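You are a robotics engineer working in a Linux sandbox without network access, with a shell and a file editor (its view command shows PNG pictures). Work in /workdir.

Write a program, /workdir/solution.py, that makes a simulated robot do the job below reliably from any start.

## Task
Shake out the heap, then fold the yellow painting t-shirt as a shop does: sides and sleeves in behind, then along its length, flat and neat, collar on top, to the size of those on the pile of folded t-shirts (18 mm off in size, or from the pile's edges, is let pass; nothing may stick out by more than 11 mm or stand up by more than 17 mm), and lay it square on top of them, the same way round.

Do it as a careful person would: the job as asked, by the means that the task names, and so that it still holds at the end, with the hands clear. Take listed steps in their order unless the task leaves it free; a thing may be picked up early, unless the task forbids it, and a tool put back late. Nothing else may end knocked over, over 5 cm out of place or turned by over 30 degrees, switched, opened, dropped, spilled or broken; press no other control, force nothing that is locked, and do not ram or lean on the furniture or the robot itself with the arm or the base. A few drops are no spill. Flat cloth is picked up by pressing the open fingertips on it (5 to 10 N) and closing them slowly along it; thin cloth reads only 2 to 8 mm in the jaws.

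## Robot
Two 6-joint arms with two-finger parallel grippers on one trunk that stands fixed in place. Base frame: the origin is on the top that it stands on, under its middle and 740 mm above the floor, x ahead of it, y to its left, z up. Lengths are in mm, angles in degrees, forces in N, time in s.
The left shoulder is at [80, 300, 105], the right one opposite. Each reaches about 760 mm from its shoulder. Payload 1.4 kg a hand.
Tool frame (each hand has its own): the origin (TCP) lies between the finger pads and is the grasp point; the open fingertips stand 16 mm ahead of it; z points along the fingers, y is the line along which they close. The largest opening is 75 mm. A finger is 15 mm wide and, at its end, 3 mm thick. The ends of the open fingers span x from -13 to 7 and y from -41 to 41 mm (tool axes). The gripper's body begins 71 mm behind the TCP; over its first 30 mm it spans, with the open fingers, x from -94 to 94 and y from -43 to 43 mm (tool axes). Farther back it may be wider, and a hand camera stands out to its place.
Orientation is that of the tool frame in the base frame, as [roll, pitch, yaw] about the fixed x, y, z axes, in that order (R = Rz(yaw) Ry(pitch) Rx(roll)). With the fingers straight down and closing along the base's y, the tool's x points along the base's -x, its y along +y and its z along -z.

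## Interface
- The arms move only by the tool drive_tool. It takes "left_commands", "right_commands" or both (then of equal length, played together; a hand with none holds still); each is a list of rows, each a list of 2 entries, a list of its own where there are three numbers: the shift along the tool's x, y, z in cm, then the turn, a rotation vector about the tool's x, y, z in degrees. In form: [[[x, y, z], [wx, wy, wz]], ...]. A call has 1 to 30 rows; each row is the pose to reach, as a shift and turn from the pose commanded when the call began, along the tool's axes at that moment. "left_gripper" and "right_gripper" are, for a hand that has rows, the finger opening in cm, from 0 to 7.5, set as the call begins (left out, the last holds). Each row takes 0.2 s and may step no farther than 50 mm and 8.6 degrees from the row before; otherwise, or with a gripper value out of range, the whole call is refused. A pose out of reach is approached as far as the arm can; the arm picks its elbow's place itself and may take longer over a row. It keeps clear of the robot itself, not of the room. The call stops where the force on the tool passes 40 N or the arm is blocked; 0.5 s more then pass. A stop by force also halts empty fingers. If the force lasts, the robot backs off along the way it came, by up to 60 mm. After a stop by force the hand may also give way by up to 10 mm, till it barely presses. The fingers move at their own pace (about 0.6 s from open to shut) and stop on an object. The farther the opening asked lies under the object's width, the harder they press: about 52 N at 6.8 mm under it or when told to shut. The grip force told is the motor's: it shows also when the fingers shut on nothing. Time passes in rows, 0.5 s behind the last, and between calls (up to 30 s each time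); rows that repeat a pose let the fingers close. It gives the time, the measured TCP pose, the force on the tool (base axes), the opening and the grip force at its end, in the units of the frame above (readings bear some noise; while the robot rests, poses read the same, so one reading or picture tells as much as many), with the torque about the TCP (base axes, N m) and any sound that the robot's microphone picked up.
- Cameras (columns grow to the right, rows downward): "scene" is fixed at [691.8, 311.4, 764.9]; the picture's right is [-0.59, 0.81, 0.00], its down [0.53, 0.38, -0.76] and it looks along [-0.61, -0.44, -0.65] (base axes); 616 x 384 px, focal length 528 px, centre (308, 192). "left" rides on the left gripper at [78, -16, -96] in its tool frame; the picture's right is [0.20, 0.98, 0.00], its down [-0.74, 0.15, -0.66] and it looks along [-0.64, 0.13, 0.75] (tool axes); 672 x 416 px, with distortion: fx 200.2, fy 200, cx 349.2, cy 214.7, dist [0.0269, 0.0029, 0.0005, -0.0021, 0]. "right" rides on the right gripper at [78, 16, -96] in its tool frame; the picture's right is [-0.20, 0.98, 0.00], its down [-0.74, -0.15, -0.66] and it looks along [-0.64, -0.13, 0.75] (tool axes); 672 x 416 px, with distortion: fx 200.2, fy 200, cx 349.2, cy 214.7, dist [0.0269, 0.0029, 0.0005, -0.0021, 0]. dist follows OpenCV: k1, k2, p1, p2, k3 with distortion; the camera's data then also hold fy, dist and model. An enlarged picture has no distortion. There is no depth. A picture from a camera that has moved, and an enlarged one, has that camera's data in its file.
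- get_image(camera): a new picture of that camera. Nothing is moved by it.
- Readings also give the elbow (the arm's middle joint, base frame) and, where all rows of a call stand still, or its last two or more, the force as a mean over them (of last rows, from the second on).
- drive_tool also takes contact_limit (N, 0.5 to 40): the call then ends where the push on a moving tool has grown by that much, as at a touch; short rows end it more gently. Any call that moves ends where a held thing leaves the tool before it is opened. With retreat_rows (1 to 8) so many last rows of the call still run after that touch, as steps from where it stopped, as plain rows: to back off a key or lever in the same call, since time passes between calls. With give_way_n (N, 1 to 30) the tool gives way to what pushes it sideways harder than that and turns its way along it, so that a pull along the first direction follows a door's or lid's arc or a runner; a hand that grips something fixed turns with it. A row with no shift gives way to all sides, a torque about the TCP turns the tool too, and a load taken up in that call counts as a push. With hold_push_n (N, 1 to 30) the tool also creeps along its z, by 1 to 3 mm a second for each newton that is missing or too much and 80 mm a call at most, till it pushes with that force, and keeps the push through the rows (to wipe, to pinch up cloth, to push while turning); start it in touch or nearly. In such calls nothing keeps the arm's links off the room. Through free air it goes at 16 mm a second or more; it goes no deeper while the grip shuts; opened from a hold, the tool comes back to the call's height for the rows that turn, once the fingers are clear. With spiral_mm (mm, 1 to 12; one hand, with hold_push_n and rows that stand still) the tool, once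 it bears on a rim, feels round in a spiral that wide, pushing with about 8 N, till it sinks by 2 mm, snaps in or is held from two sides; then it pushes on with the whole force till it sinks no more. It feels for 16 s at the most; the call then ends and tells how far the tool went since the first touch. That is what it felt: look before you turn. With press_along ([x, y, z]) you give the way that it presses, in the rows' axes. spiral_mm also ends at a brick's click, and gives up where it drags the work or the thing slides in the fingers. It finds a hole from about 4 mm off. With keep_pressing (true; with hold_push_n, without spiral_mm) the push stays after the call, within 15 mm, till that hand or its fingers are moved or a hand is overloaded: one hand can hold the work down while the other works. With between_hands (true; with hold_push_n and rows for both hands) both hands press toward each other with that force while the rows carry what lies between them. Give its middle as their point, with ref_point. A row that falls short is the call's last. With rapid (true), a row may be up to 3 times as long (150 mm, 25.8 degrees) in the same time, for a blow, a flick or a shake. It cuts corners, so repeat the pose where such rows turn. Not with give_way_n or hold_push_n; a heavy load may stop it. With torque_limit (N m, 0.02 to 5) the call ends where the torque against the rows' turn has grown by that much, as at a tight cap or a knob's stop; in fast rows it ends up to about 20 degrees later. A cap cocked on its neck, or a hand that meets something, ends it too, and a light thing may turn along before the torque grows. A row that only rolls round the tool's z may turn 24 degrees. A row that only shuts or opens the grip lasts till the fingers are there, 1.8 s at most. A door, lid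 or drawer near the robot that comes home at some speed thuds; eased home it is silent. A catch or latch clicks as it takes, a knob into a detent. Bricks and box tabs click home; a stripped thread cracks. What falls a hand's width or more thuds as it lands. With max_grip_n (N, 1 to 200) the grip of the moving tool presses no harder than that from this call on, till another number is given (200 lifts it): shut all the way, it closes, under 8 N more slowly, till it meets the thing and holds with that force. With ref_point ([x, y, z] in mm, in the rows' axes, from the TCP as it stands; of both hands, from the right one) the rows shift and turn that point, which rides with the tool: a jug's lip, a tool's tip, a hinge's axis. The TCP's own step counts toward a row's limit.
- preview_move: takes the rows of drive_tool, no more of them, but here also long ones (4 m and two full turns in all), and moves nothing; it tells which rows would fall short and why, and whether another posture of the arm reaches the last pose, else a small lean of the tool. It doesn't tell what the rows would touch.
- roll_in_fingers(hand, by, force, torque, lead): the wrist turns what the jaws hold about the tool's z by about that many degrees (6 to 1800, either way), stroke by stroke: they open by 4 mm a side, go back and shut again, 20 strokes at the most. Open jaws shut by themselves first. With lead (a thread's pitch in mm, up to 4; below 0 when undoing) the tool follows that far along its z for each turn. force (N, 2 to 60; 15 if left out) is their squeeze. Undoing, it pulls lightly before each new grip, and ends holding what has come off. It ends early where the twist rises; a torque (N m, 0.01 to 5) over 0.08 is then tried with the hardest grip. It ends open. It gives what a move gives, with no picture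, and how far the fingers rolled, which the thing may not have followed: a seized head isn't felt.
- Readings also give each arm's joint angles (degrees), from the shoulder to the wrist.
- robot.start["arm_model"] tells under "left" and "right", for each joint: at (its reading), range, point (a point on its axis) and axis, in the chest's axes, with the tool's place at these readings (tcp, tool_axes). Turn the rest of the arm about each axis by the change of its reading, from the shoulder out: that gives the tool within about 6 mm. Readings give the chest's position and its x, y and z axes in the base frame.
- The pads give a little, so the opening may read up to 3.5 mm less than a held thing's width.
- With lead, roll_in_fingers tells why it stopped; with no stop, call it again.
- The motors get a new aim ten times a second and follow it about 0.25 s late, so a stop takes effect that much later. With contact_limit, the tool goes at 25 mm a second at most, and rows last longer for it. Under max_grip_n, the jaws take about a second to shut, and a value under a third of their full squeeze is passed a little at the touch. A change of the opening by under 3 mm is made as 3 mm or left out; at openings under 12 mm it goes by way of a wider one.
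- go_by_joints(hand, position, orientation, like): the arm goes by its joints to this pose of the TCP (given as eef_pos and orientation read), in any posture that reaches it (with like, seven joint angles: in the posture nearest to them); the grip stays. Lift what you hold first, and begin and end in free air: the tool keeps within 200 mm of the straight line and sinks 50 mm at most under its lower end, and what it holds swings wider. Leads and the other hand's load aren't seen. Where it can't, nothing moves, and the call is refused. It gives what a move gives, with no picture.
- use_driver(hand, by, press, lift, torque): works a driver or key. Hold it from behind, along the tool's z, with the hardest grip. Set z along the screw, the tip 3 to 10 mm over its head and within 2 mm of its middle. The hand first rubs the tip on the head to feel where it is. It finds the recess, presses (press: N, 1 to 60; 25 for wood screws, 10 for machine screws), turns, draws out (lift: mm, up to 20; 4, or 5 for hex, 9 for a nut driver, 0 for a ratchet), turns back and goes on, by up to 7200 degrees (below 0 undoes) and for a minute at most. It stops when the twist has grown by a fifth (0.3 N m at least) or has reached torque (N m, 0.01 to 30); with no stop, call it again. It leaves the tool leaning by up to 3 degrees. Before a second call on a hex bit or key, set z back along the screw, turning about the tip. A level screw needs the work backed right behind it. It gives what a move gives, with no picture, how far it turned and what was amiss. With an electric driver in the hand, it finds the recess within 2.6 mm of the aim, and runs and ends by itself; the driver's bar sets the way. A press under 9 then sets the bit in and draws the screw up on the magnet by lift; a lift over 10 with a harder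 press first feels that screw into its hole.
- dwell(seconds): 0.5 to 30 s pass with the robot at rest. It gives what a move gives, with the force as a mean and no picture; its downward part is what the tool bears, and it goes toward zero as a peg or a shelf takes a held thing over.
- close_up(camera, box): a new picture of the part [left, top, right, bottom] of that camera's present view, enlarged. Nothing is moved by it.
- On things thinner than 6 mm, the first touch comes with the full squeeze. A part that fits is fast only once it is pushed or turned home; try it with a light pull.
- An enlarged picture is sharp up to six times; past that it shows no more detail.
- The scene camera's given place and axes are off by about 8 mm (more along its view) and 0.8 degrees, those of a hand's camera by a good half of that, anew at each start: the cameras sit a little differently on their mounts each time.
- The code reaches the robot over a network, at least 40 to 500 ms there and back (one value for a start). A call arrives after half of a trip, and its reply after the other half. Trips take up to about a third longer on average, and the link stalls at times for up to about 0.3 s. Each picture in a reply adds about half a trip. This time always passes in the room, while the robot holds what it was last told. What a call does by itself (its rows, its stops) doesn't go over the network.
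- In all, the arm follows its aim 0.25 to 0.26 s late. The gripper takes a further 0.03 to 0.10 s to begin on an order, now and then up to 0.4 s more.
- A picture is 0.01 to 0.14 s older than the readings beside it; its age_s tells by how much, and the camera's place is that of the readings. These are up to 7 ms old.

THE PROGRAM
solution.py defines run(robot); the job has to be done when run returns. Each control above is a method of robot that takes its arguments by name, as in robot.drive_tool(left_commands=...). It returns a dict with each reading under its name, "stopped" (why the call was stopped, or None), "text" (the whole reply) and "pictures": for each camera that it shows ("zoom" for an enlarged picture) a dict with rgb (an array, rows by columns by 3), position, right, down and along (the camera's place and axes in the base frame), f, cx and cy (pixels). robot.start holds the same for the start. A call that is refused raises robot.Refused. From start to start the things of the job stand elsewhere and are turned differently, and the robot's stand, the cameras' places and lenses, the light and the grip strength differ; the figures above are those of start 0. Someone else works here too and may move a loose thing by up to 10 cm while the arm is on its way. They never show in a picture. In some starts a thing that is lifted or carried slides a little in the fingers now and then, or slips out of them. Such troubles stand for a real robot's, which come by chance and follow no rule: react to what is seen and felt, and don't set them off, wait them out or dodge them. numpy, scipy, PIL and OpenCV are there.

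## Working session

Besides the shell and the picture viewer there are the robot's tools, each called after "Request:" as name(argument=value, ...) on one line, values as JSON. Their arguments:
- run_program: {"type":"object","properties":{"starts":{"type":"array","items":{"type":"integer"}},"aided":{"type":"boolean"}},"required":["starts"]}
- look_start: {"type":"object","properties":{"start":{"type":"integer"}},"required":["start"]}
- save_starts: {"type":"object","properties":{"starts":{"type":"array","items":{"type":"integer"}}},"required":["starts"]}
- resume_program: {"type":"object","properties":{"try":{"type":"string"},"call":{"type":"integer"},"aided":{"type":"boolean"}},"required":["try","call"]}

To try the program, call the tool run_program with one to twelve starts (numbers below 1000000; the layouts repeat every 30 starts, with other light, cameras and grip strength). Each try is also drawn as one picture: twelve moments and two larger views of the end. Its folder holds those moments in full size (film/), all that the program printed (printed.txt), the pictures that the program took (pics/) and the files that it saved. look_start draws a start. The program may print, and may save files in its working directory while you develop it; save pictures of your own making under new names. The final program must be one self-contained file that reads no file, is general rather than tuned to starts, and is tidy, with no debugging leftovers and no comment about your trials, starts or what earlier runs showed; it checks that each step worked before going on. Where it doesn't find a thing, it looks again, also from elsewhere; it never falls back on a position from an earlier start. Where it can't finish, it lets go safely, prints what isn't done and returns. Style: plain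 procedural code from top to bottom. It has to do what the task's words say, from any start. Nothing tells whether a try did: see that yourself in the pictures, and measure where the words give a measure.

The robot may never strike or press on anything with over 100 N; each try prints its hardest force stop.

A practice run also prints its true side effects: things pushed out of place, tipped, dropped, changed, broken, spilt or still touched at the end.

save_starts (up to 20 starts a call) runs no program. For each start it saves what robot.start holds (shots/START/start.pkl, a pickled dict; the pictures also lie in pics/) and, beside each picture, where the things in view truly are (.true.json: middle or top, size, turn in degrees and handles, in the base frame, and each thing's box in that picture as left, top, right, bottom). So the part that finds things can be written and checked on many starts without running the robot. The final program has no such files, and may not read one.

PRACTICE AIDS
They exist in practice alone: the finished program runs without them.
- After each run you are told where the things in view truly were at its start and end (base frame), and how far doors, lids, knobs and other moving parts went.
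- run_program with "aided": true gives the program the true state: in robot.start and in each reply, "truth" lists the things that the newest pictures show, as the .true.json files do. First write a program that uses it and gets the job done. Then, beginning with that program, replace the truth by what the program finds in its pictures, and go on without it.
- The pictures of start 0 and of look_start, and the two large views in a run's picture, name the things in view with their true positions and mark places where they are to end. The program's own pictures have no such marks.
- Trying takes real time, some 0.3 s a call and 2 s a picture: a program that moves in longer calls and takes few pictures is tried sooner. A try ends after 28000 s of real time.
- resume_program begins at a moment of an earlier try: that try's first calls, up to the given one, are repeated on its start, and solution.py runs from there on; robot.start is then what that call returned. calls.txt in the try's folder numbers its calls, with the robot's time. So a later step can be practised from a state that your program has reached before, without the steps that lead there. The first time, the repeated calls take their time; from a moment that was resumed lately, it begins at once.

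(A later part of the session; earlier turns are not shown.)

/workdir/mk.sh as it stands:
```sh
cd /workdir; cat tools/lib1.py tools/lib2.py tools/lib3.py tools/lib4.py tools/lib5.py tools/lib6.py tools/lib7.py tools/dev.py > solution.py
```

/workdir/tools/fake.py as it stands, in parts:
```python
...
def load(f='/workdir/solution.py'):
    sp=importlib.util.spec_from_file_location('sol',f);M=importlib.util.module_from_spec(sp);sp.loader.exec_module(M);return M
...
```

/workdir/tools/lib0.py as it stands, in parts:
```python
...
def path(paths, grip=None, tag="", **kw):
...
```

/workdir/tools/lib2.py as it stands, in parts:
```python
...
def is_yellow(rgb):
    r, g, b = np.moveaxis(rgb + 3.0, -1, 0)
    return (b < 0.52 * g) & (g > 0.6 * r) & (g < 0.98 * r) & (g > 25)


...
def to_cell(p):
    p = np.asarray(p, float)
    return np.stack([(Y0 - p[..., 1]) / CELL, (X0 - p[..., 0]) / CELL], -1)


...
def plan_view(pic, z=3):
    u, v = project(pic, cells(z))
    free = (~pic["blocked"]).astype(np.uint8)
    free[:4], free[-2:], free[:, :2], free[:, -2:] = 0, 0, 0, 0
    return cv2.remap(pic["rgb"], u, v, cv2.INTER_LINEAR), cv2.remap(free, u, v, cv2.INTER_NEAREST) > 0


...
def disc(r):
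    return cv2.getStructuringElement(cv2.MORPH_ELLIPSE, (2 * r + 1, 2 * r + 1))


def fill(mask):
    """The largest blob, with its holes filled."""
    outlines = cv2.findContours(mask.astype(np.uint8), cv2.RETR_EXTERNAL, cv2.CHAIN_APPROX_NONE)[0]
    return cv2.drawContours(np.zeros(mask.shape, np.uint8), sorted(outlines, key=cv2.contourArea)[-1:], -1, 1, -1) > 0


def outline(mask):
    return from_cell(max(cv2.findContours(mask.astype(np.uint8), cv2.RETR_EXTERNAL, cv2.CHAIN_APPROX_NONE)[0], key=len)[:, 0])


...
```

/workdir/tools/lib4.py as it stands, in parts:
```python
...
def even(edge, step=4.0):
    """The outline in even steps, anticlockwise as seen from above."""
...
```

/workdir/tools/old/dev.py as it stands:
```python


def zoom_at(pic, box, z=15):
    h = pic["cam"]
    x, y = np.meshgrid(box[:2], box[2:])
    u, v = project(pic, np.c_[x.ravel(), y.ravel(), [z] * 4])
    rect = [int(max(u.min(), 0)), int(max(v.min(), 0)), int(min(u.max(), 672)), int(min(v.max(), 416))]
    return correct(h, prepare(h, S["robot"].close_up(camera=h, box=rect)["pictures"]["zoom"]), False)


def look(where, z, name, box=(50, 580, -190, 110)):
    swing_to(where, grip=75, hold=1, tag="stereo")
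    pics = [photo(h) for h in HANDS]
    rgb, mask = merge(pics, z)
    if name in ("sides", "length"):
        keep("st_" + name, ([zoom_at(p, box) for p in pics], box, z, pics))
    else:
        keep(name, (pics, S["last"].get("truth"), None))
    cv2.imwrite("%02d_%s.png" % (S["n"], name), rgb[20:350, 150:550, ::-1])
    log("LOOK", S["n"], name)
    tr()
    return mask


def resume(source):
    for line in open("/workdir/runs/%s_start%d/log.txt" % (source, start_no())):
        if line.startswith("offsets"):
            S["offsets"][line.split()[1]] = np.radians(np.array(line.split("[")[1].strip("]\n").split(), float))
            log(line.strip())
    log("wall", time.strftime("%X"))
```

View /workdir/view/a.png

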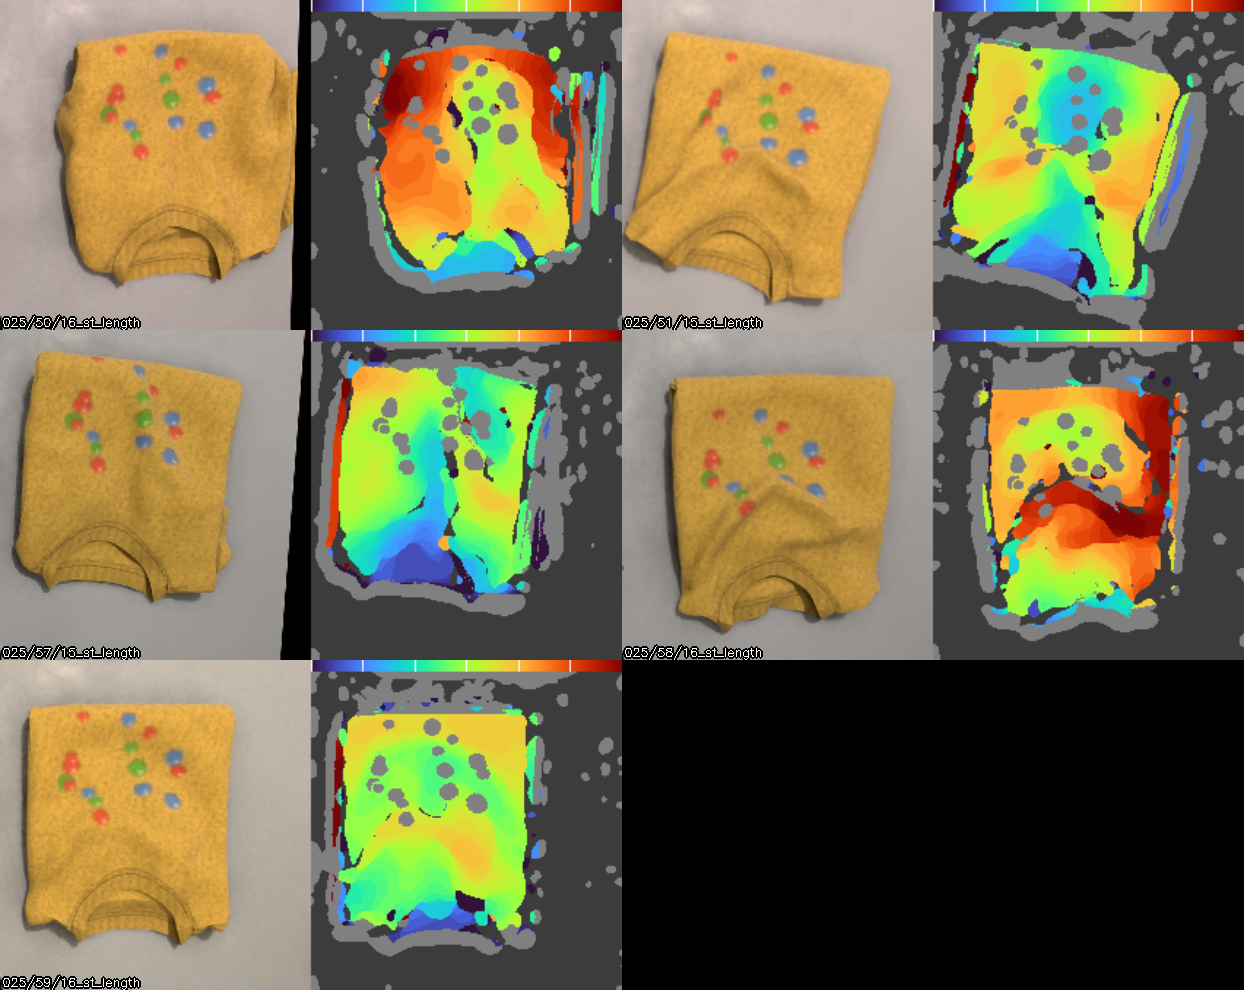

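```bash
cd /workdir; for s in 51 57; do grep -A40 "ONPILE dragged" runs/025_start$s/log.txt | cut -c1-170; done; cat tools/st.py
```

```text
ONPILE dragged [[25, -4], [13, 8], [14, 6], [-2, 6]] size [223 239] off [5 0] -1.2 out [7. 5.]
   T [[301, 343, 48], [311, 440, 57], [375, 456, 52], [351, 300, 47]] [271, 409, 43] 0.29 88.0
   TC [[94, 96], [99, -85], [-122, -103], [-124, 116]] red [383.0, 402.0, 31.0] -11.0 top 88.0
over t=338.4/2650 | l [482 448 137] e[-1  1  0]/0 tilt13 F[-2  0  0] o35.7 g0 c533 
pat t=340.8/2669 | l [482 449 118] e[-1  0  1]/0 tilt9 F[8 2 2] o35.7 g0 c534 
   T [[301, 342, 48], [311, 440, 57], [375, 456, 52], [351, 300, 47]] [271, 409, 43] 0.3 80.0
pat t=343.4/2683 | l [474 376 118] e[-1  0  1]/0 tilt6 F[-2  0 -1] o35.7 g0 c524 
   T [[301, 342, 48], [311, 440, 57], [375, 456, 52], [351, 300, 47]] [271, 409, 43] 0.29 80.0
pat t=346.0/2702 | l [465 302 118] e[0 1 1]/0 tilt5 F[ 2 -1 -2] o35.7 g0 c514 
   T [[301, 342, 48], [311, 440, 57], [375, 455, 52], [351, 300, 47]] [271, 409, 43] 0.29 80.0
pat t=349.0/2722 | l [390 447 118] e[-1  1  1]/0 tilt3 F[-4 -1 -2] o35.7 g0 c530 
   T [[301, 342, 48], [312, 440, 56], [375, 456, 53], [351, 300, 47]] [272, 409, 43] 0.3 79.0
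pile t=351.3/2725 | l [316 384 316] e[-1 -1  1]/0 tilt42 F[0 0 2] o74.7 g0 c493 
pile t=353.2/2728 | l [489 531 297] e[ 1 -3 -1]/0 tilt34 F[-6 -4 -5] o74.7 g0 c540 
ONPILE patted [[23, 2], [9, 11], [13, 3], [-1, 6]] size [222 239] off [5 1] -0.1 out [3. 7.]
   T [[301, 342, 48], [312, 440, 56], [375, 456, 53], [351, 300, 47]] [272, 409, 43] 0.3 79.0
   TC [[99, 95], [99, -85], [-122, -103], [-123, 119]] red [383.0, 402.0, 31.0] -11.0 top 79.0
RESULT 1.3588018259136556 353.2
END 353.2 16:56:17
ONPILE dragged [[31, 15], [-1, 35], [12, -19], [-6, -26]] size [227 222] off [11 22] 9.8 out [7. 9.]
   T [[428, 330, 50], [325, 507, 43], [426, 551, 54], [402, 374, 59]] [291, 410, 44] 0.28 82.0
   TC [[-88, 143], [117, 118], [104, -70], [-95, -69]] red [365.0, 423.0, 31.0] 19.0 top 82.0
nudge [ 1 -1] [-18.  -6.]
over t=399.3/2970 | l [290 491 142] e[-1 -3 -1]/1 tilt1 F[4 2 1] o24.1 g0 c535 
press t=400.9/2978 | l [289 490  67] e[ 0 -1 -2]/0 tilt1 F[0 1 2] o23.9 g0 c536 
slide t=402.1/2986 | l [272 484  66] e[-1 -1 -1]/1 tilt1 F[2 2 1] o24.1 g0 c534 
off t=403.6/2994 | l [270 482 142] e[1 0 2]/1 tilt1 F[-2 -2 -2] o24.1 g0 c532 
nudge [-1 -1] [-23. -14.]
over t=405.2/2996 | l [340 347 141] e[-1  0  0]/0 tilt1 F[-2  0 -1] o24.1 g0 c520 
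press t=406.9/3002 | l [339 346  66] e[ 0  0 -1]/0 tilt1 F[0 0 2] o24.1 g0 c521 
slide t=408.3/3014 | l [318 333  66] e[-2  0 -1]/0 tilt1 F[2 0 0] o24.1 g0 c518 
off t=409.7/3021 | l [316 332 144] e[ 0  1 -1]/0 tilt1 F[-2  1 -3] o24.1 g0 c518 
over t=411.4/3023 | l [444 543 142] e[ 1  0 -6]/1 tilt14 F[-5 -3 -3] o36.2 g0 c549 
pat t=414.1/3036 | l [446 543 118] e[0 0 1]/0 tilt11 F[ 1  1 -2] o36.2 g0 c550 
   T [[428, 330, 49], [324, 507, 43], [424, 551, 48], [401, 374, 58]] [281, 404, 47] 0.29 78.0
pat t=417.0/3046 | l [474 477 117] e[0 1 1]/0 tilt11 F[7 3 2] o36.2 g0 c541 
   T [[428, 330, 49], [324, 507, 43], [424, 552, 48], [401, 374, 58]] [281, 404, 47] 0.29 78.0
pat t=419.9/3056 | l [504 412 118] e[0 2 1]/0 tilt12 F[7 2 2] o36.2 g0 c533 
   T [[428, 330, 49], [324, 507, 43], [424, 552, 48], [403, 375, 58]] [282, 404, 45] 0.29 77.0
pat t=423.2/3073 | l [352 489 119] e[ 1 -3  0]/0 tilt1 F[-3 -2 -1] o36.2 g0 c539 
   T [[428, 330, 49], [320, 504, 43], [424, 552, 47], [403, 375, 58]] [282, 404, 45] 0.29 77.0
pile t=425.5/3076 | l [349 380 318] e[ 2 -2 -1]/0 tilt42 F[1 0 2] o75.1 g0 c495 
pile t=428.0/3079 | l [421 614 291] e[ 3 -2 -1]/0 tilt34 F[-2 -1 -2] o75.1 g0 c549 
ONPILE patted [[33, 15], [-2, 27], [12, -12], [-4, -22]] size [227 228] off [12 21] 10.3 out [ 5. 10.]
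   T [[428, 330, 49], [320, 504, 43], [424, 552, 48], [403, 375, 58]] [282, 404, 45] 0.29 77.0
   TC [[-88, 143], [120, 120], [105, -76], [-96, -70]] red [365.0, 422.0, 31.0] 19.0 top 77.0
RESULT 1.9525266990916752 428.0
END 428.0 17:02:08
"""height map by plane sweep from two pictures"""
import sys,pickle,numpy as np,cv2
sys.path.insert(0,'/workdir/tools')
import fake
M=fake.load()
def stack(p,x,y,zs):
    g=cv2.GaussianBlur(np.log(p['rgb'].astype(np.float32).sum(2)+20),(0,0),.6);out=[];cols=[]
    for z in zs:
        u,v=M.project(p,np.stack([x,y,0*x+z],-1));m=cv2.remap(g,u,v,cv2.INTER_LINEAR)
        m=m-cv2.GaussianBlur(m,(0,0),2.5);out.append(m/np.sqrt(cv2.GaussianBlur(m*m,(0,0),3)+1e-5));cols.append(cv2.remap(p['rgb'],u,v,cv2.INTER_LINEAR))
    return np.array(out),np.array(cols)
def score(A,B,win): return np.array([cv2.GaussianBlur(m,(0,0),win) for m in A*B])
def sweep(a,b,x0,y0,w,h,c=1.5,zs=np.arange(-10,80,1.5),win=4):
    x,y=np.meshgrid(x0-c*np.arange(int(h/c)),y0-c*np.arange(int(w/c)),indexing='ij')
    A,cols=stack(a,x,y,zs);B,_=stack(b,x,y,zs);yel=M.is_yellow(cols[np.argmin(abs(zs-zs[0]-22))].astype(float))
    base=(b['position']-a['position'])[:2];ax=int(abs(base[0])>abs(base[1]))
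    ds=np.arange(-9,10);sc=np.array([score(A,np.roll(B,d,1+ax),7).max(0) for d in ds])
    sel=yel&(np.arange(x.shape[0])[:,None]%6==0)&(np.arange(x.shape[1])%6==0)
    d,wt=ds[sc.argmax(0)][sel],np.maximum(sc.max(0)[sel]-.25,0)**2
    G=lambda x,y:np.stack([x*0+1,(x-x0+h/2)/200,(y-y0+w/2)/200],-1)
    k=np.array([np.median(d[wt>np.median(wt)]),0,0])
    for s in (4,3,2,1,1,.7,.7):
        ww=wt/(1+((G(x[sel],y[sel])@k-d)/s)**2)**2;g=G(x[sel],y[sel]);k=np.linalg.solve(g.T@(g*ww[:,None])+1e-6*np.eye(3),g.T@(ww*d))
    off=c*G(x,y)@k
    B,_=stack(b,x+off*(ax==0),y+off*(ax==1),zs);sc=score(A,B,win);sc=sc+.6*score(A,B,2.2*win);k=sc.argmax(0)
    return zs[k],sc.max(0)/1.6,np.take_along_axis(cols,k[None,...,None],0)[0]
def paint(z,s,col,lo=0,hi=60):
    im=cv2.applyColorMap(np.uint8(np.clip((z-lo)/(hi-lo),0,1)*255),cv2.COLORMAP_TURBO);im[~M.is_yellow(col.astype(float))]=128;im[s<.22]=60
    bar=cv2.applyColorMap(np.uint8(np.tile(np.linspace(0,255,im.shape[1]),(8,1))),cv2.COLORMAP_TURBO);bar[:,np.int32(np.arange(0,hi-lo,10)/(hi-lo)*im.shape[1])]=255;im[:8]=bar
    return np.hstack([col[...,::-1],im])
if __name__=='__main__':
    out=[]
    for fa,fb in zip(sys.argv[1::2],sys.argv[2::2]):
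        a,b=[pickle.load(open(f,'rb')) for f in (fa,fb)]
        z,s,col=sweep(a,b,590,130,350,490);out.append(paint(z,s,col));print(np.median(s[M.is_yellow(col.astype(float))]))
    cv2.imwrite('/workdir/view/a.png',cv2.resize(np.hstack(out),None,fx=1.2,fy=1.2))
```

```bash
cd /workdir; python - <<'E'
import pickle
d=pickle.load(open('runs/028_start59/01_dragged.pkl','rb'))
for t in d[1]: print(t)
print(d[2],d[3])
E
```

```text
{'name': 'yellow painting t-shirt', 'centre': [338.0, 376.0, 58.0], 'corners': [[469.0, 317.0, 47.0], [389.0, 505.0, 69.0], [206.0, 437.0, 43.0], [265.0, 249.0, 45.0]], 'top_z': 87.0, 'own_corners': [[266.0, 321.0, 52.0], [254.0, 360.0, 55.0], [284.0, 439.0, 62.0], [326.0, 331.0, 51.0]], 'lies_open': 0.26, 'neck': [231.0, 333.0, 43.0]}
{'name': 'folded red t-shirt', 'centre': [334.0, 371.0, 31.0], 'size': [215.0, 244.0, 21.0], 'yaw': 106.0, 'tilt': 0, 'foot_top_z': [21.0, 41.0]}
{'name': 'folded blue t-shirt', 'centre': [324.0, 359.0, 10.0], 'size': [215.0, 244.0, 21.0], 'yaw': 104.0, 'tilt': 0, 'foot_top_z': [-2.0, 22.0]}
(array([334.44120588, 378.54201556]), array([[-0.2964732 ,  0.95504117],
       [ 0.95504117,  0.2964732 ]]), array([ 97.80408373, 115.07081062])) [[ 93.27769147 113.80766146]
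 [ 93.50618521 110.50004904]
 [ 98.43274712 112.11023615]
 [101.0441873  114.35455317]]
```

```bash
cd /workdir; sh mk.sh; cat > /tmp/reg.py <<'E'
import sys,glob,pickle,numpy as np,cv2
sys.path.insert(0,'/workdir/tools');import fake
M=fake.load()
def offset(pics,z=4):
    views=[M.plan_view(p,z) for p in pics]
    own=[M.fill(M.is_yellow(rgb.astype(float))&free) for rgb,free in views]
    free=cv2.erode(np.uint8(views[0][1]&views[1][1]),M.disc(8))>0
    sd=[cv2.distanceTransform(np.uint8(~m),cv2.DIST_L2,5)-cv2.distanceTransform(np.uint8(m),cv2.DIST_L2,5) for m in own]
    sd=[cv2.GaussianBlur(s,(0,0),1.5) for s in sd]
    edge=M.even(M.outline(own[0]),4);c=M.to_cell(edge);ok=free[np.int32(c[:,1]),np.int32(c[:,0])]&(edge[:,0]<540)
    n=np.roll(edge,-2,0)-np.roll(edge,2,0);n=np.c_[n[:,1],-n[:,0]];n/=np.linalg.norm(n,axis=1)[:,None]
    edge,n=edge[ok],n[ok];x=np.zeros(2)
    for it in range(8):
        c=np.float32(M.to_cell(edge+x));c0=np.float32(M.to_cell(edge))
        r=2*(cv2.remap(sd[1],c[None],None,cv2.INTER_LINEAR)[0]-cv2.remap(sd[0],c0[None],None,cv2.INTER_LINEAR)[0])
        w=1/(1+(r/(8 if it<4 else 4))**2)
        x-=np.linalg.solve(n.T@(n*w[:,None])+np.eye(2),n.T@(w*r))
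    return x,np.median(abs(r)),len(r)
if __name__=='__main__':
  for d in sorted(glob.glob('/workdir/runs/%s_start*'%sys.argv[1])):
    s=d.split('/')[-1]
    for f in sorted(glob.glob(d+'/*.pkl')):
        name=f.split('/')[-1][3:-4]
        if name in('in','top','side','body','sleeve','sides','length'):
            pics=pickle.load(open(f,'rb'))[0];x,r,n=offset(pics,{'body':8,'sleeve':10,'sides':10,'length':15}.get(name,4))
            s+=' %s(%.0f,%.0f)'%(name[:5],*x)
    print(s)
  print([p['position'].round() for p in pics])
E
python /tmp/reg.py 025; python - <<'E'
import pickle
for f in ('12_in','16_length'): print([p['position'].round() for p in pickle.load(open('/workdir/runs/025_start58/%s.pkl'%f,'rb'))[0]])
E
```

```text
025_start47 in(10,4) side(3,3) in(4,7)
025_start48 in(7,3) side(8,3) side(8,5) in(7,5) top(8,5) in(8,1) body(8,4)
025_start49 in(-9,2) top(-10,6) in(-9,3) top(-10,3) in(-10,6) body(-10,4)
025_start50 in(-5,9) side(-7,9) side(-6,8) in(-7,11) top(-5,6) in(-6,8) body(-5,6) sleev(-6,4) sides(-4,9) lengt(-2,13)
025_start51 in(-7,5) side(-7,2) in(-7,5) top(-9,1) in(-7,2) body(-5,1) sleev(-6,3) sides(-7,4) lengt(-6,3)
025_start53 in(14,10) side(2,1) in(-1,7) top(10,4) in(14,10) body(-2,6)
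025_start54 in(-6,10) in(1,7) side(-3,7) in(-8,5) in(-6,11) top(-5,6) in(1,6) body(-7,5)
025_start55 in(-4,-0) in(-6,0) side(-0,-3) side(-1,-2) in(-4,-1) top(-1,-1)
025_start56 in(-9,2) side(-2,-4) side(-5,-3) in(-9,-2) top(-5,-3)
025_start57 in(-1,1) side(-5,-1) in(-1,3) top(-2,-1) in(1,0) body(-7,-2) sleev(-5,-3) sides(-3,-2) lengt(-2,-0)
025_start58 in(7,17) side(-2,8) side(-2,3) in(-2,15) top(2,11) in(9,13) body(-7,16) sleev(-5,16) sides(-5,15) lengt(-8,18)
025_start59 in(-4,5) in(-6,7) side(-3,5) in(-3,6) top(-3,4) in(-5,5) body(-4,2) sleev(-4,0) sides(-2,0) lengt(-2,4)
[array([312., 137., 433.]), array([ 307., -208.,  429.])]
[array([279., 171., 537.]), array([ 300., -168.,  507.])]
[array([315., 134., 433.]), array([ 308., -215.,  431.])]
```

```bash
cd /workdir; cat mk.sh; wc -l tools/lib*.py tools/dev.py tools/exp*.py; cat tools/lib1*.py tools/lib2*.py
```

```text
cd /workdir; cat tools/lib1.py tools/lib2.py tools/lib3.py tools/lib4.py tools/lib5.py tools/lib6.py tools/lib7.py tools/dev.py > solution.py
   123 tools/lib0.py
   250 tools/lib1.py
   208 tools/lib2.py
   266 tools/lib3.py
    80 tools/lib4.py
   100 tools/lib5.py
   146 tools/lib6.py
   346 tools/lib7.py
    92 tools/dev.py
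    21 tools/exp.py
   221 tools/exp010.py
   149 tools/exp013.py
   166 tools/exp015.py
   200 tools/exp018.py
   222 tools/exp019.py
   208 tools/exp020.py
    46 tools/exp021.py
    70 tools/exp1.py
    22 tools/exp_base.py
  2936 total
import numpy as np
import cv2
from scipy.ndimage import gaussian_filter1d, maximum_filter1d
from scipy.spatial.transform import Rotation as Rot

HANDS = ("left", "right")
JOINTS = [0, 1, 3, 4, 5, 6]
TIP = 16
PILE_TOP = 41
TIME_LIMIT = 1500
TIME_LIMIT = 320  #dev
S = {}


def unit(v):
    return np.asarray(v, float) / max(np.linalg.norm(v), 1e-9)


def heading(v):
    return np.degrees(np.arctan2(v[1], v[0]))


def way(angle):
    return np.array([np.cos(np.radians(angle)), np.sin(np.radians(angle))])


def turn(axis, angle):
    k = np.array([[0, -axis[2], axis[1]], [axis[2], 0, -axis[0]], [-axis[1], axis[0], 0]])
    return np.eye(3) + np.sin(angle) * k + (1 - np.cos(angle)) * k @ k


def rotvec(R):
    return Rot.from_matrix(R).as_rotvec()


def fk(h, q):
    m = S["arm"][h]
    R, t, axes, points = np.eye(3), np.zeros(3), [], []
    for k in range(6):
        axes.append(R @ m["axis"][k])
        points.append(R @ m["point"][k] + t)
        Q = turn(m["axis"][k], np.radians(q[k] - m["at"][k]))
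        t = t + R @ (m["point"][k] - Q @ m["point"][k])
        R = R @ Q
    return R @ m["tcp"] + t, R @ m["tool"], np.array(axes), np.array(points)


def link_angles(m, p, R):
    """Closed-form angles of the six links for tool poses (any leading shape), and how far the arm is stretched."""
    wrist = p + R @ m["wrist"] - m["point"][0] * [1, 1, 0]
    az = np.arctan2(wrist[..., 1], wrist[..., 0])
    out = np.stack([np.cos(az), np.sin(az), 0 * az], -1)
    side = np.cross([0, 0, 1], out)
    hinge = np.cross(R[..., 2], side)
    hinge = hinge / np.maximum(np.linalg.norm(hinge, axis=-1, keepdims=True), 1e-9)
    link = np.cross(side, hinge)
    fore, upper, short = m["lengths"]
    r = np.sum((wrist - short * link) * out, -1) - m["shoulder"]
    z = (wrist - short * link)[..., 2] - m["point"][1][2]
    d = np.hypot(r, z)
    a2 = np.arctan2(r, z) - np.arccos(np.clip((upper ** 2 + d * d - fore ** 2) / (2 * upper * d), -1, 1))
    a3 = np.arccos(np.clip((d * d - upper ** 2 - fore ** 2) / (2 * upper * fore), -1, 1))
    a4 = np.pi / 2 - np.arctan2(link[..., 2], np.sum(link * out, -1)) - a2 - a3
    a5 = np.arcsin(np.sum(R[..., 2] * side, -1))
    a6 = np.arctan2(np.sum(hinge * R[..., 1], -1), -np.sum(hinge * R[..., 0], -1))
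    return np.degrees(np.stack([az, a2, a3, a4, a5, a6], -1)), d / (upper + fore)


def ik(h, p, R):
    """Joint angles for tool poses, and their least margin to the joints' limits in degrees."""
    m = S["arm"][h]
    angles, stretch = link_angles(m, p, R)
    q = m["at"] + m["sign"] * ((angles - m["angles"] + 180) % 360 - 180)
    margin = np.minimum(q - m["range"][:, 0], m["range"][:, 1] - q).min(-1)
    return q, np.minimum(margin, (0.999 - stretch) * 400)


def base_az(h, p):
    return heading(p[:2] - S["arm"][h]["point"][0][:2])


def base_distance(h, p):
    return np.linalg.norm(p[:2] - S["arm"][h]["point"][0][:2])


def ori(yaw, tilt=0, roll=0):
    """Fingers down, leaning by tilt toward yaw; with no roll the jaws close across that direction."""
    return Rot.from_euler("ZYZ", [yaw, 180 - tilt, roll], degrees=True).as_matrix()


def within_reach(h, p, R, margin=5):
    """The orientation nearest to R, leaned outward from the shoulder, that the arm can take at p."""
    az = np.radians(base_az(h, p))
    leans = Rot.from_rotvec(np.radians(np.arange(0, 131))[:, None] * [np.sin(az), -np.cos(az), 0]).as_matrix() @ R
    margins = ik(h, p, leans)[1]
    return leans[np.argmax(margins >= min(margin, margins.max()))]


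def pose(h):
    r = S["last"]
    return np.array(r[h + "_eef_pos"], float), Rot.from_euler("xyz", r[h + "_orientation"], degrees=True).as_matrix()


def joints(h):
    return np.array(S["last"][h + "_joint angles"], float)[JOINTS]


def drive(paths, grip=None, **options):
    """Plays the lists of poses, hand -> poses; tells whether they ran to their end."""
    tag = options.pop("tag", "")  #dev
    n = max(len(v) for v in paths.values())
    paths = {h: list(v) + [v[-1]] * (n - len(v)) for h, v in paths.items()}
    for first in range(0, n, 30):
        args = {}
        for h, poses in paths.items():
            p0, R0 = S["cmd"][h]
            args[h + "_commands"] = [[(R0.T @ (p - p0) / 10).tolist(), np.degrees(rotvec(R0.T @ R)).tolist()] for p, R in poses[first:first + 30]]
            if grip is not None:
                args[h + "_gripper"] = grip / 10
        S["last"] = S["robot"].drive_tool(**args, **options)
        for h, poses in paths.items():
            S["cmd"][h] = poses[first:first + 30][-1]
        show(tag)  #dev
        cut_short = S["last"]["stopped"] or "out of reach" in S["last"]["text"]
        if cut_short:
            settle(paths)
            return False
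    return True


def settle(hands):
    for h in hands:
        S["cmd"][h] = pose(h)


def follow(curves, step=40, swing=7.5, hold=0, samples=40, **options):
    """Moves the hands together along curves s -> pose, in the fewest rows that keep to step and swing."""
    grid = np.linspace(0, 1, samples + 1)
    dense = {h: [c(s) for s in grid] for h, c in curves.items()}
    cost = np.full(samples, 1e-6)
    for poses in dense.values():
        p, R = np.array([a[0] for a in poses]), Rot.from_matrix([a[1] for a in poses])
        cost = np.maximum.reduce([cost, np.linalg.norm(np.diff(p, axis=0), axis=1) / step, np.degrees((R[:-1].inv() * R[1:]).magnitude()) / swing])
    total = np.r_[0, np.cumsum(cost)]
    n = int(np.ceil(total[-1]))
    at = np.interp(np.minimum(np.arange(1, n + 1 + hold), n) * total[-1] / n, total, np.arange(samples + 1))
    first = np.minimum(at.astype(int), samples - 1)
    return drive({h: [between(d[i], d[i + 1], a - i) for i, a in zip(first, at)] for h, d in dense.items()}, **options)


def between(a, b, s):
    return a[0] + s * (b[0] - a[0]), a[1] @ Rot.from_rotvec(s * rotvec(a[1].T @ b[1])).as_matrix()


def aim(h, p, R):
    """The pose to command so that the fingertips are truly at p, turned as near to R as the arm allows."""
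    p = np.asarray(p, float)
    error = tool_error(h, ik(h, p - TIP * R[:, 2], within_reach(h, p - TIP * R[:, 2], R))[0])
    p = p - TIP * (error @ within_reach(h, p - TIP * R[:, 2], error.T @ R))[:, 2]
    return p, within_reach(h, p, error.T @ R)


def fingertips(h):
    p, R = pose(h)
    return p + TIP * (tool_error(h, joints(h)) @ R)[:, 2]


def hull_spheres(h, q):
    p, R, _, points = fk(h, q)
    hand = np.array([[0, 0, 0, 22], [0, 0, -45, 35], [50, 0, -90, 46], [0, 0, -95, 46], [-50, 0, -90, 46], [-44, 0, -150, 48], [85, 0, -100, 35]], float)
    links = [np.r_[a + s * (b - a), 48] for a, b in ((points[1], points[2]), (points[2], points[3])) for s in (0.25, 0.5, 0.75, 1)]
    return np.vstack([np.c_[p + hand[:, :3] @ R.T, hand[:, 3]], links, np.r_[p + R @ S["arm"][h]["wrist"], 50]])


def clearance(q):
    a, b = (hull_spheres(h, q[h]) for h in HANDS)
    return (np.linalg.norm(a[:, None, :3] - b[:, :3], axis=2) - a[:, None, 3] - b[:, 3]).min()


def move(*stations, **options):
    """Straight pieces through stations, each a dict hand -> (place of the fingertips, orientation)."""
    def curve(h):
        poses = [S["cmd"][h]] + [aim(h, *station[h]) for station in stations]

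        def at(s):
            i = min(int(s * len(stations)), len(stations) - 1)
            p, R = between(poses[i], poses[i + 1], s * len(stations) - i)
            return p, within_reach(h, p, R, 3) if s > 0 else R
        return at
    return follow({h: curve(h) for h in stations[0]}, samples=8 * len(stations), **options)


def step_through(*stations, **options):
    """Like move, but with a row of its own for each station, so that close stations are taken slowly."""
    paths = {h: [S["cmd"][h]] for h in stations[0]}
    for station in stations:
        goals = {h: aim(h, *goal) for h, goal in station.items()}
        n = int(1 + max(max(np.linalg.norm(p - paths[h][-1][0]) / 48, np.linalg.norm(rotvec(R.T @ paths[h][-1][1])) / 0.145)
                        for h, (p, R) in goals.items()))
        for h, goal in goals.items():
            paths[h] += [between(paths[h][-1], goal, (k + 1) / n) for k in range(n)]
    return drive({h: path[1:] for h, path in paths.items()}, **options)


def joint_line(h, q1):
    start, q0 = S["cmd"][h], joints(h)
    p0, R0 = fk(h, q0)[:2]
    dp, w = start[0] - p0, rotvec(R0.T @ start[1])

    def curve(s):
        p, R = fk(h, q0 + s * (np.asarray(q1) - q0))[:2]
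        return p + (1 - s) * dp, R @ Rot.from_rotvec((1 - s) * w).as_matrix()
    return curve


def resync(hands):
    """In free air a hand rests near its command; a wide gap means that the command was lost track of."""
    settle([h for h in hands if np.linalg.norm(S["cmd"][h][0] - pose(h)[0]) > 7 or np.linalg.norm(rotvec(S["cmd"][h][1].T @ pose(h)[1])) > 0.035])


def swing_to(goals, step=70, swing=16, **options):
    resync(goals)
    curves = {h: joint_line(h, ik(h, *aim(h, *g))[0] if len(g) == 2 else g) for h, g in goals.items()}
    return follow(curves, step=step, swing=swing, rapid=True, **options)


def still(hands, n=1, **options):
    return drive({h: [S["cmd"][h]] * n for h in hands}, **options)


def begin(robot):
    S.update(robot=robot, last=robot.start, arm={}, held={}, misses=0, polished=0)
    dev_begin(robot)  #dev
    chest = np.array([0, 0, round(robot.start["chest position"][2])])
    for h in HANDS:
        m = robot.start["arm_model"][h]
        axis = np.array(m["axis"], float)[JOINTS]
        S["arm"][h] = dict(at=np.array(m["at"], float)[JOINTS], range=np.array(m["range"], float)[JOINTS],
                           axis=axis / np.linalg.norm(axis, axis=1)[:, None], point=np.array(m["point"], float)[JOINTS] + chest,
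                           tcp=np.array(m["tcp"], float) + chest, tool=Rot.from_matrix(np.array(m["tool_axes"]).T).as_matrix())
        m = S["arm"][h]
        point, axis = m["point"], m["axis"]
        wrist = point[5] + axis[5] * ((point[4] - point[5]) @ axis[5])
        m["wrist"] = m["tool"].T @ (wrist - m["tcp"])
        m["shoulder"] = np.linalg.norm((point[1] - point[0])[:2])
        m["lengths"] = np.linalg.norm([point[3] - point[2], point[2] - point[1], wrist - point[3]], axis=1)
        m["angles"] = link_angles(m, m["tcp"], m["tool"])[0]
        m["sign"] = np.sign([axis[0][2], 1, 1, 1, axis[4] @ np.cross(m["tool"][:, 2], axis[1]), axis[5] @ m["tool"][:, 2]])
    S["cmd"] = {h: pose(h) for h in HANDS}
    S["offsets"] = {h: np.zeros(6) for h in HANDS}


# ---------------------------------------------------------------- cameras

FINGERS = {"left": [(283, 172), (295, 172), (298, 300), (300, 325), (385, 325), (394, 190), (414, 190), (520, 340), (520, 416), (135, 416), (135, 300)],
           "right": [(280, 196), (298, 196), (312, 315), (395, 315), (392, 176), (408, 176), (528, 290), (528, 416), (174, 416), (174, 345)]}
OVERVIEW = {"left": np.array([-1., -8, 66, 81, 47, 99]), "right": np.array([0., -5, 67, 83, 51, 95])}
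CLOSE = {"left": np.array([6., -7, 82, 82, 60, 98]), "right": np.array([-12., -12, 88, 82, 54, 89])}
LEFTWARD = dict(OVERVIEW, left=np.array([-76., -11, 87, 82, 65, 104]))
SPREAD = np.radians([1.0, 3, 3, 3.5, 0.4, 0.4])
X0, Y0, CELL, SHAPE = 680, 660, 2.0, (370, 570)


def pixel_rays(pic, uv):
    K = np.array([[pic["f"], 0, pic["cx"]], [0, pic.get("fy", pic["f"]), pic["cy"]], [0, 0, 1]])
    xy = cv2.undistortPoints(np.asarray(uv, float).reshape(-1, 1, 2) + 0.5, K, np.asarray(pic.get("dist", np.zeros(5)), float)).reshape(-1, 2)
    d = np.c_[xy, np.ones(len(xy))] @ pic["axes"].T
    return d / np.linalg.norm(d, axis=1)[:, None]


def project(pic, points):
    d = (points - pic["position"]) @ pic["axes"]
    z = np.maximum(d[..., 2], 1e-3)
    x, y = np.clip(d[..., 0] / z, -9, 9), np.clip(d[..., 1] / z, -9, 9)
    k = pic.get("dist", np.zeros(5))
    r2 = x * x + y * y
    g = 1 + k[0] * r2 + k[1] * r2 * r2
    u = pic["cx"] - 0.5 + pic["f"] * (x * g + 2 * k[2] * x * y + k[3] * (r2 + 2 * x * x))
    v = pic["cy"] - 0.5 + pic.get("fy", pic["f"]) * (y * g + k[2] * (r2 + 2 * y * y) + 2 * k[3] * x * y)
    return u.astype(np.float32), v.astype(np.float32)


def finger_mask(h):
    return cv2.dilate(cv2.fillPoly(np.zeros((416, 672), np.uint8), [np.array(FINGERS[h])], 1), disc(4)) > 0


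def edge_planes(pic):
    grey = cv2.cvtColor(pic["rgb"], cv2.COLOR_RGB2GRAY)
    found = cv2.createLineSegmentDetector(cv2.LSD_REFINE_STD, 0.8, 0.8, 1.2).detect((255 * (grey / 255) ** 0.6).astype(np.uint8))[0]
    ends = np.zeros((0, 4)) if found is None else found.reshape(-1, 4)
    rgb = pic["rgb"].astype(float)
    skip = cv2.dilate((pic["blocked"] | is_yellow(rgb) | is_red(rgb)).astype(np.uint8), np.ones((9, 9), np.uint8))
    u, v = np.clip((ends[:, :2] + ends[:, 2:]) / 2, 0, [grey.shape[1] - 1, grey.shape[0] - 1]).astype(int).T
    ends = ends[(np.linalg.norm(ends[:, :2] - ends[:, 2:], axis=1) > 18) & (skip[v, u] == 0)]
    if not len(ends):
        return np.zeros((0, 3)), np.zeros(0)
    normals = np.cross(pixel_rays(pic, ends[:, :2]), pixel_rays(pic, ends[:, 2:]))
    size = np.linalg.norm(normals, axis=1)
    return normals / size[:, None], size


def error_axes(h, q):
    p, R, axes, points = fk(h, q)
    sag = axes[1] * np.radians(0.003) * (np.linalg.norm((p - points[0])[:2]) - 400)
    return np.c_[axes[0], axes[1], axes[4], R[:, 2], R[:, 0], R[:, 1]], sag


def square_up(views, x, spread, rounds=12):
    for k in range(rounds):
        H, g, score = np.diag(spread ** -2.0), -x / spread ** 2, 0
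        for normals, size, basis, fixed in views:
            m = normals @ Rot.from_rotvec(basis @ x + fixed).as_matrix().T
            nearest = np.abs(m).argmin(1)
            r = m[np.arange(len(m)), nearest]
            sigma = (0.002 + 0.0012 / size) * (1 + 3 * 0.6 ** k)
            w = 1 / sigma ** 2 / (1 + (r / sigma / 2) ** 2) ** 2
            J = np.cross(m, np.eye(3)[nearest]) @ basis
            H, g = H + J.T @ (J * w[:, None]), g - J.T @ (w * r)
            score += np.sum(np.minimum(size, 0.5) * np.exp(-(r / 0.012) ** 2))
        x = x + np.linalg.solve(H, g)
    return x, score - 0.03 * np.sum((x / spread) ** 2)


def calibrate(h):
    views = S["edges"][h]
    grid = np.radians(np.arange(-9, 9.1, 1.0))
    tries = np.zeros((len(grid) ** 3, 6))
    tries[:, 1:4] = np.stack(np.meshgrid(grid, grid, grid), -1).reshape(-1, 3)
    score = 0
    for normals, size, basis, fixed in views:
        R = Rot.from_rotvec(tries @ basis.T + fixed).as_matrix()
        r = np.abs(R @ normals.T).min(1)
        score = score + np.exp(-(r / 0.018) ** 2) @ np.minimum(size, 0.5)
    S["offsets"][h] = max((square_up(views, tries[i], SPREAD) for i in np.argsort(-score)[:8]), key=lambda t: t[1])[0]


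def tool_error(h, q):
    basis, sag = error_axes(h, q)
    return Rot.from_rotvec(basis[:, :4] @ S["offsets"][h][:4] + sag).as_matrix()


def prepare(cam, pic):
    pic = dict(pic, cam=cam, position=np.array(pic["position"], float))
    pic["axes"] = Rot.from_matrix(np.array([pic["right"], pic["down"], pic["along"]]).T).as_matrix()
    pic["blocked"] = finger_mask(cam) if cam in HANDS and "dist" in pic else np.zeros(pic["rgb"].shape[:2], bool)
    return pic


def note_edges(h, pic=None):
    pic = prepare(h, pic or S["robot"].get_image(camera=h)["pictures"][h])
    S["edges"][h].append(edge_planes(pic) + error_axes(h, joints(h)))
    return pic


def correct(h, pic, refine=True):
    basis, sag = error_axes(h, joints(h))
    w = basis @ S["offsets"][h] + sag
    if refine:
        w = w + square_up([edge_planes(pic) + (np.eye(3), w)], np.zeros(3), np.radians([0.3] * 3), 6)[0]
    R, tcp = Rot.from_rotvec(w).as_matrix(), pose(h)[0]
    return dict(pic, axes=R @ pic["axes"], position=tcp + R @ (pic["position"] - tcp))


def photo(h):
    r = S["robot"].get_image(camera=h)
    if r.get("truth"): S["last"]["truth"] = r["truth"]  #dev
    return correct(h, prepare(h, r["pictures"][h]))


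def is_yellow(rgb):
    r, g, b = np.moveaxis(rgb + 3.0, -1, 0)
    return (b < 0.52 * g) & (g > 0.6 * r) & (g < 0.98 * r) & (g > 25)


def is_red(rgb):
    r, g, b = np.moveaxis(rgb + 3.0, -1, 0)
    return (g < 0.58 * r) & (b < 0.58 * r) & (b > 0.55 * g) & (r > 60)


def cells(z=0):
    x, y = np.meshgrid(X0 - CELL * np.arange(SHAPE[0]), Y0 - CELL * np.arange(SHAPE[1]), indexing="ij")
    return np.stack([x, y, np.full(SHAPE, float(z))], -1)


def to_cell(p):
    p = np.asarray(p, float)
    return np.stack([(Y0 - p[..., 1]) / CELL, (X0 - p[..., 0]) / CELL], -1)


def from_cell(c):
    c = np.asarray(c, float)
    return np.stack([X0 - CELL * c[..., 1], Y0 - CELL * c[..., 0]], -1)


def plan_view(pic, z=3):
    u, v = project(pic, cells(z))
    free = (~pic["blocked"]).astype(np.uint8)
    free[:4], free[-2:], free[:, :2], free[:, -2:] = 0, 0, 0, 0
    return cv2.remap(pic["rgb"], u, v, cv2.INTER_LINEAR), cv2.remap(free, u, v, cv2.INTER_NEAREST) > 0


def merge(pics, z=3):
    """Plan picture and the shirt's outline: what every camera that sees a spot takes for the shirt."""
    yes, no, colour, weight = np.zeros(SHAPE, bool), np.zeros(SHAPE, bool), 0, 0
    for pic in pics:
        rgb, free = plan_view(pic, z)
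        own = fill(is_yellow(rgb.astype(float)) & free)
        yes, no = yes | own, no | (free & ~own)
        colour, weight = colour + rgb * free[..., None].astype(float), weight + free[..., None]
    mask = cv2.morphologyEx((yes & ~no).astype(np.uint8), cv2.MORPH_CLOSE, disc(4))
    return (colour / np.maximum(weight, 1)).astype(np.uint8), fill(mask)


def disc(r):
    return cv2.getStructuringElement(cv2.MORPH_ELLIPSE, (2 * r + 1, 2 * r + 1))


def fill(mask):
    """The largest blob, with its holes filled."""
    outlines = cv2.findContours(mask.astype(np.uint8), cv2.RETR_EXTERNAL, cv2.CHAIN_APPROX_NONE)[0]
    return cv2.drawContours(np.zeros(mask.shape, np.uint8), sorted(outlines, key=cv2.contourArea)[-1:], -1, 1, -1) > 0


def outline(mask):
    return from_cell(max(cv2.findContours(mask.astype(np.uint8), cv2.RETR_EXTERNAL, cv2.CHAIN_APPROX_NONE)[0], key=len)[:, 0])


def look(poses=OVERVIEW, z=3):
    """Takes both hands up and clear, and gives the plan picture at height z with the shirt's outline."""
    for attempt in range(4):
        arrived = swing_to(poses, grip=75, hold=1, tag="look")
        if arrived and all(np.abs(joints(h) - poses[h]).max() < 4 for h in HANDS):
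            break
        if not arrived:
            for h in HANDS:
                p, R = fk(h, [0, 10, 65, 70, 90, 0])[:2]
                angles = Rot.from_matrix(R).as_euler("xyz", degrees=True)
                S["last"] = S["robot"].go_by_joints(hand=h, position=p.tolist(), orientation=angles.tolist())
                show("home")  #dev
            settle(HANDS)
    pics = [photo(h) for h in HANDS]
    dev_look(pics, z)  #dev
    return merge(pics, z)


def set_up_cameras():
    S["edges"] = {h: [] for h in HANDS}
    for h in HANDS:
        note_edges(h, S["robot"].start["pictures"][h])
    pic, (p, R) = prepare("left", S["robot"].start["pictures"]["left"]), pose("left")
    S["mount"] = dict(pic, position=R.T @ (pic["position"] - p), axes=R.T @ pic["axes"])
    for q in [{h: np.array([0., 0, 65, 70, 90, roll]) for h in HANDS} for roll in (-80, 0)] + [OVERVIEW]:
        swing_to(q, hold=1, tag="calib")
        for h in HANDS:
            note_edges(h)
    for h in HANDS:
        calibrate(h)
        log("offsets", h, np.degrees(S["offsets"][h]).round(1))  #dev
```

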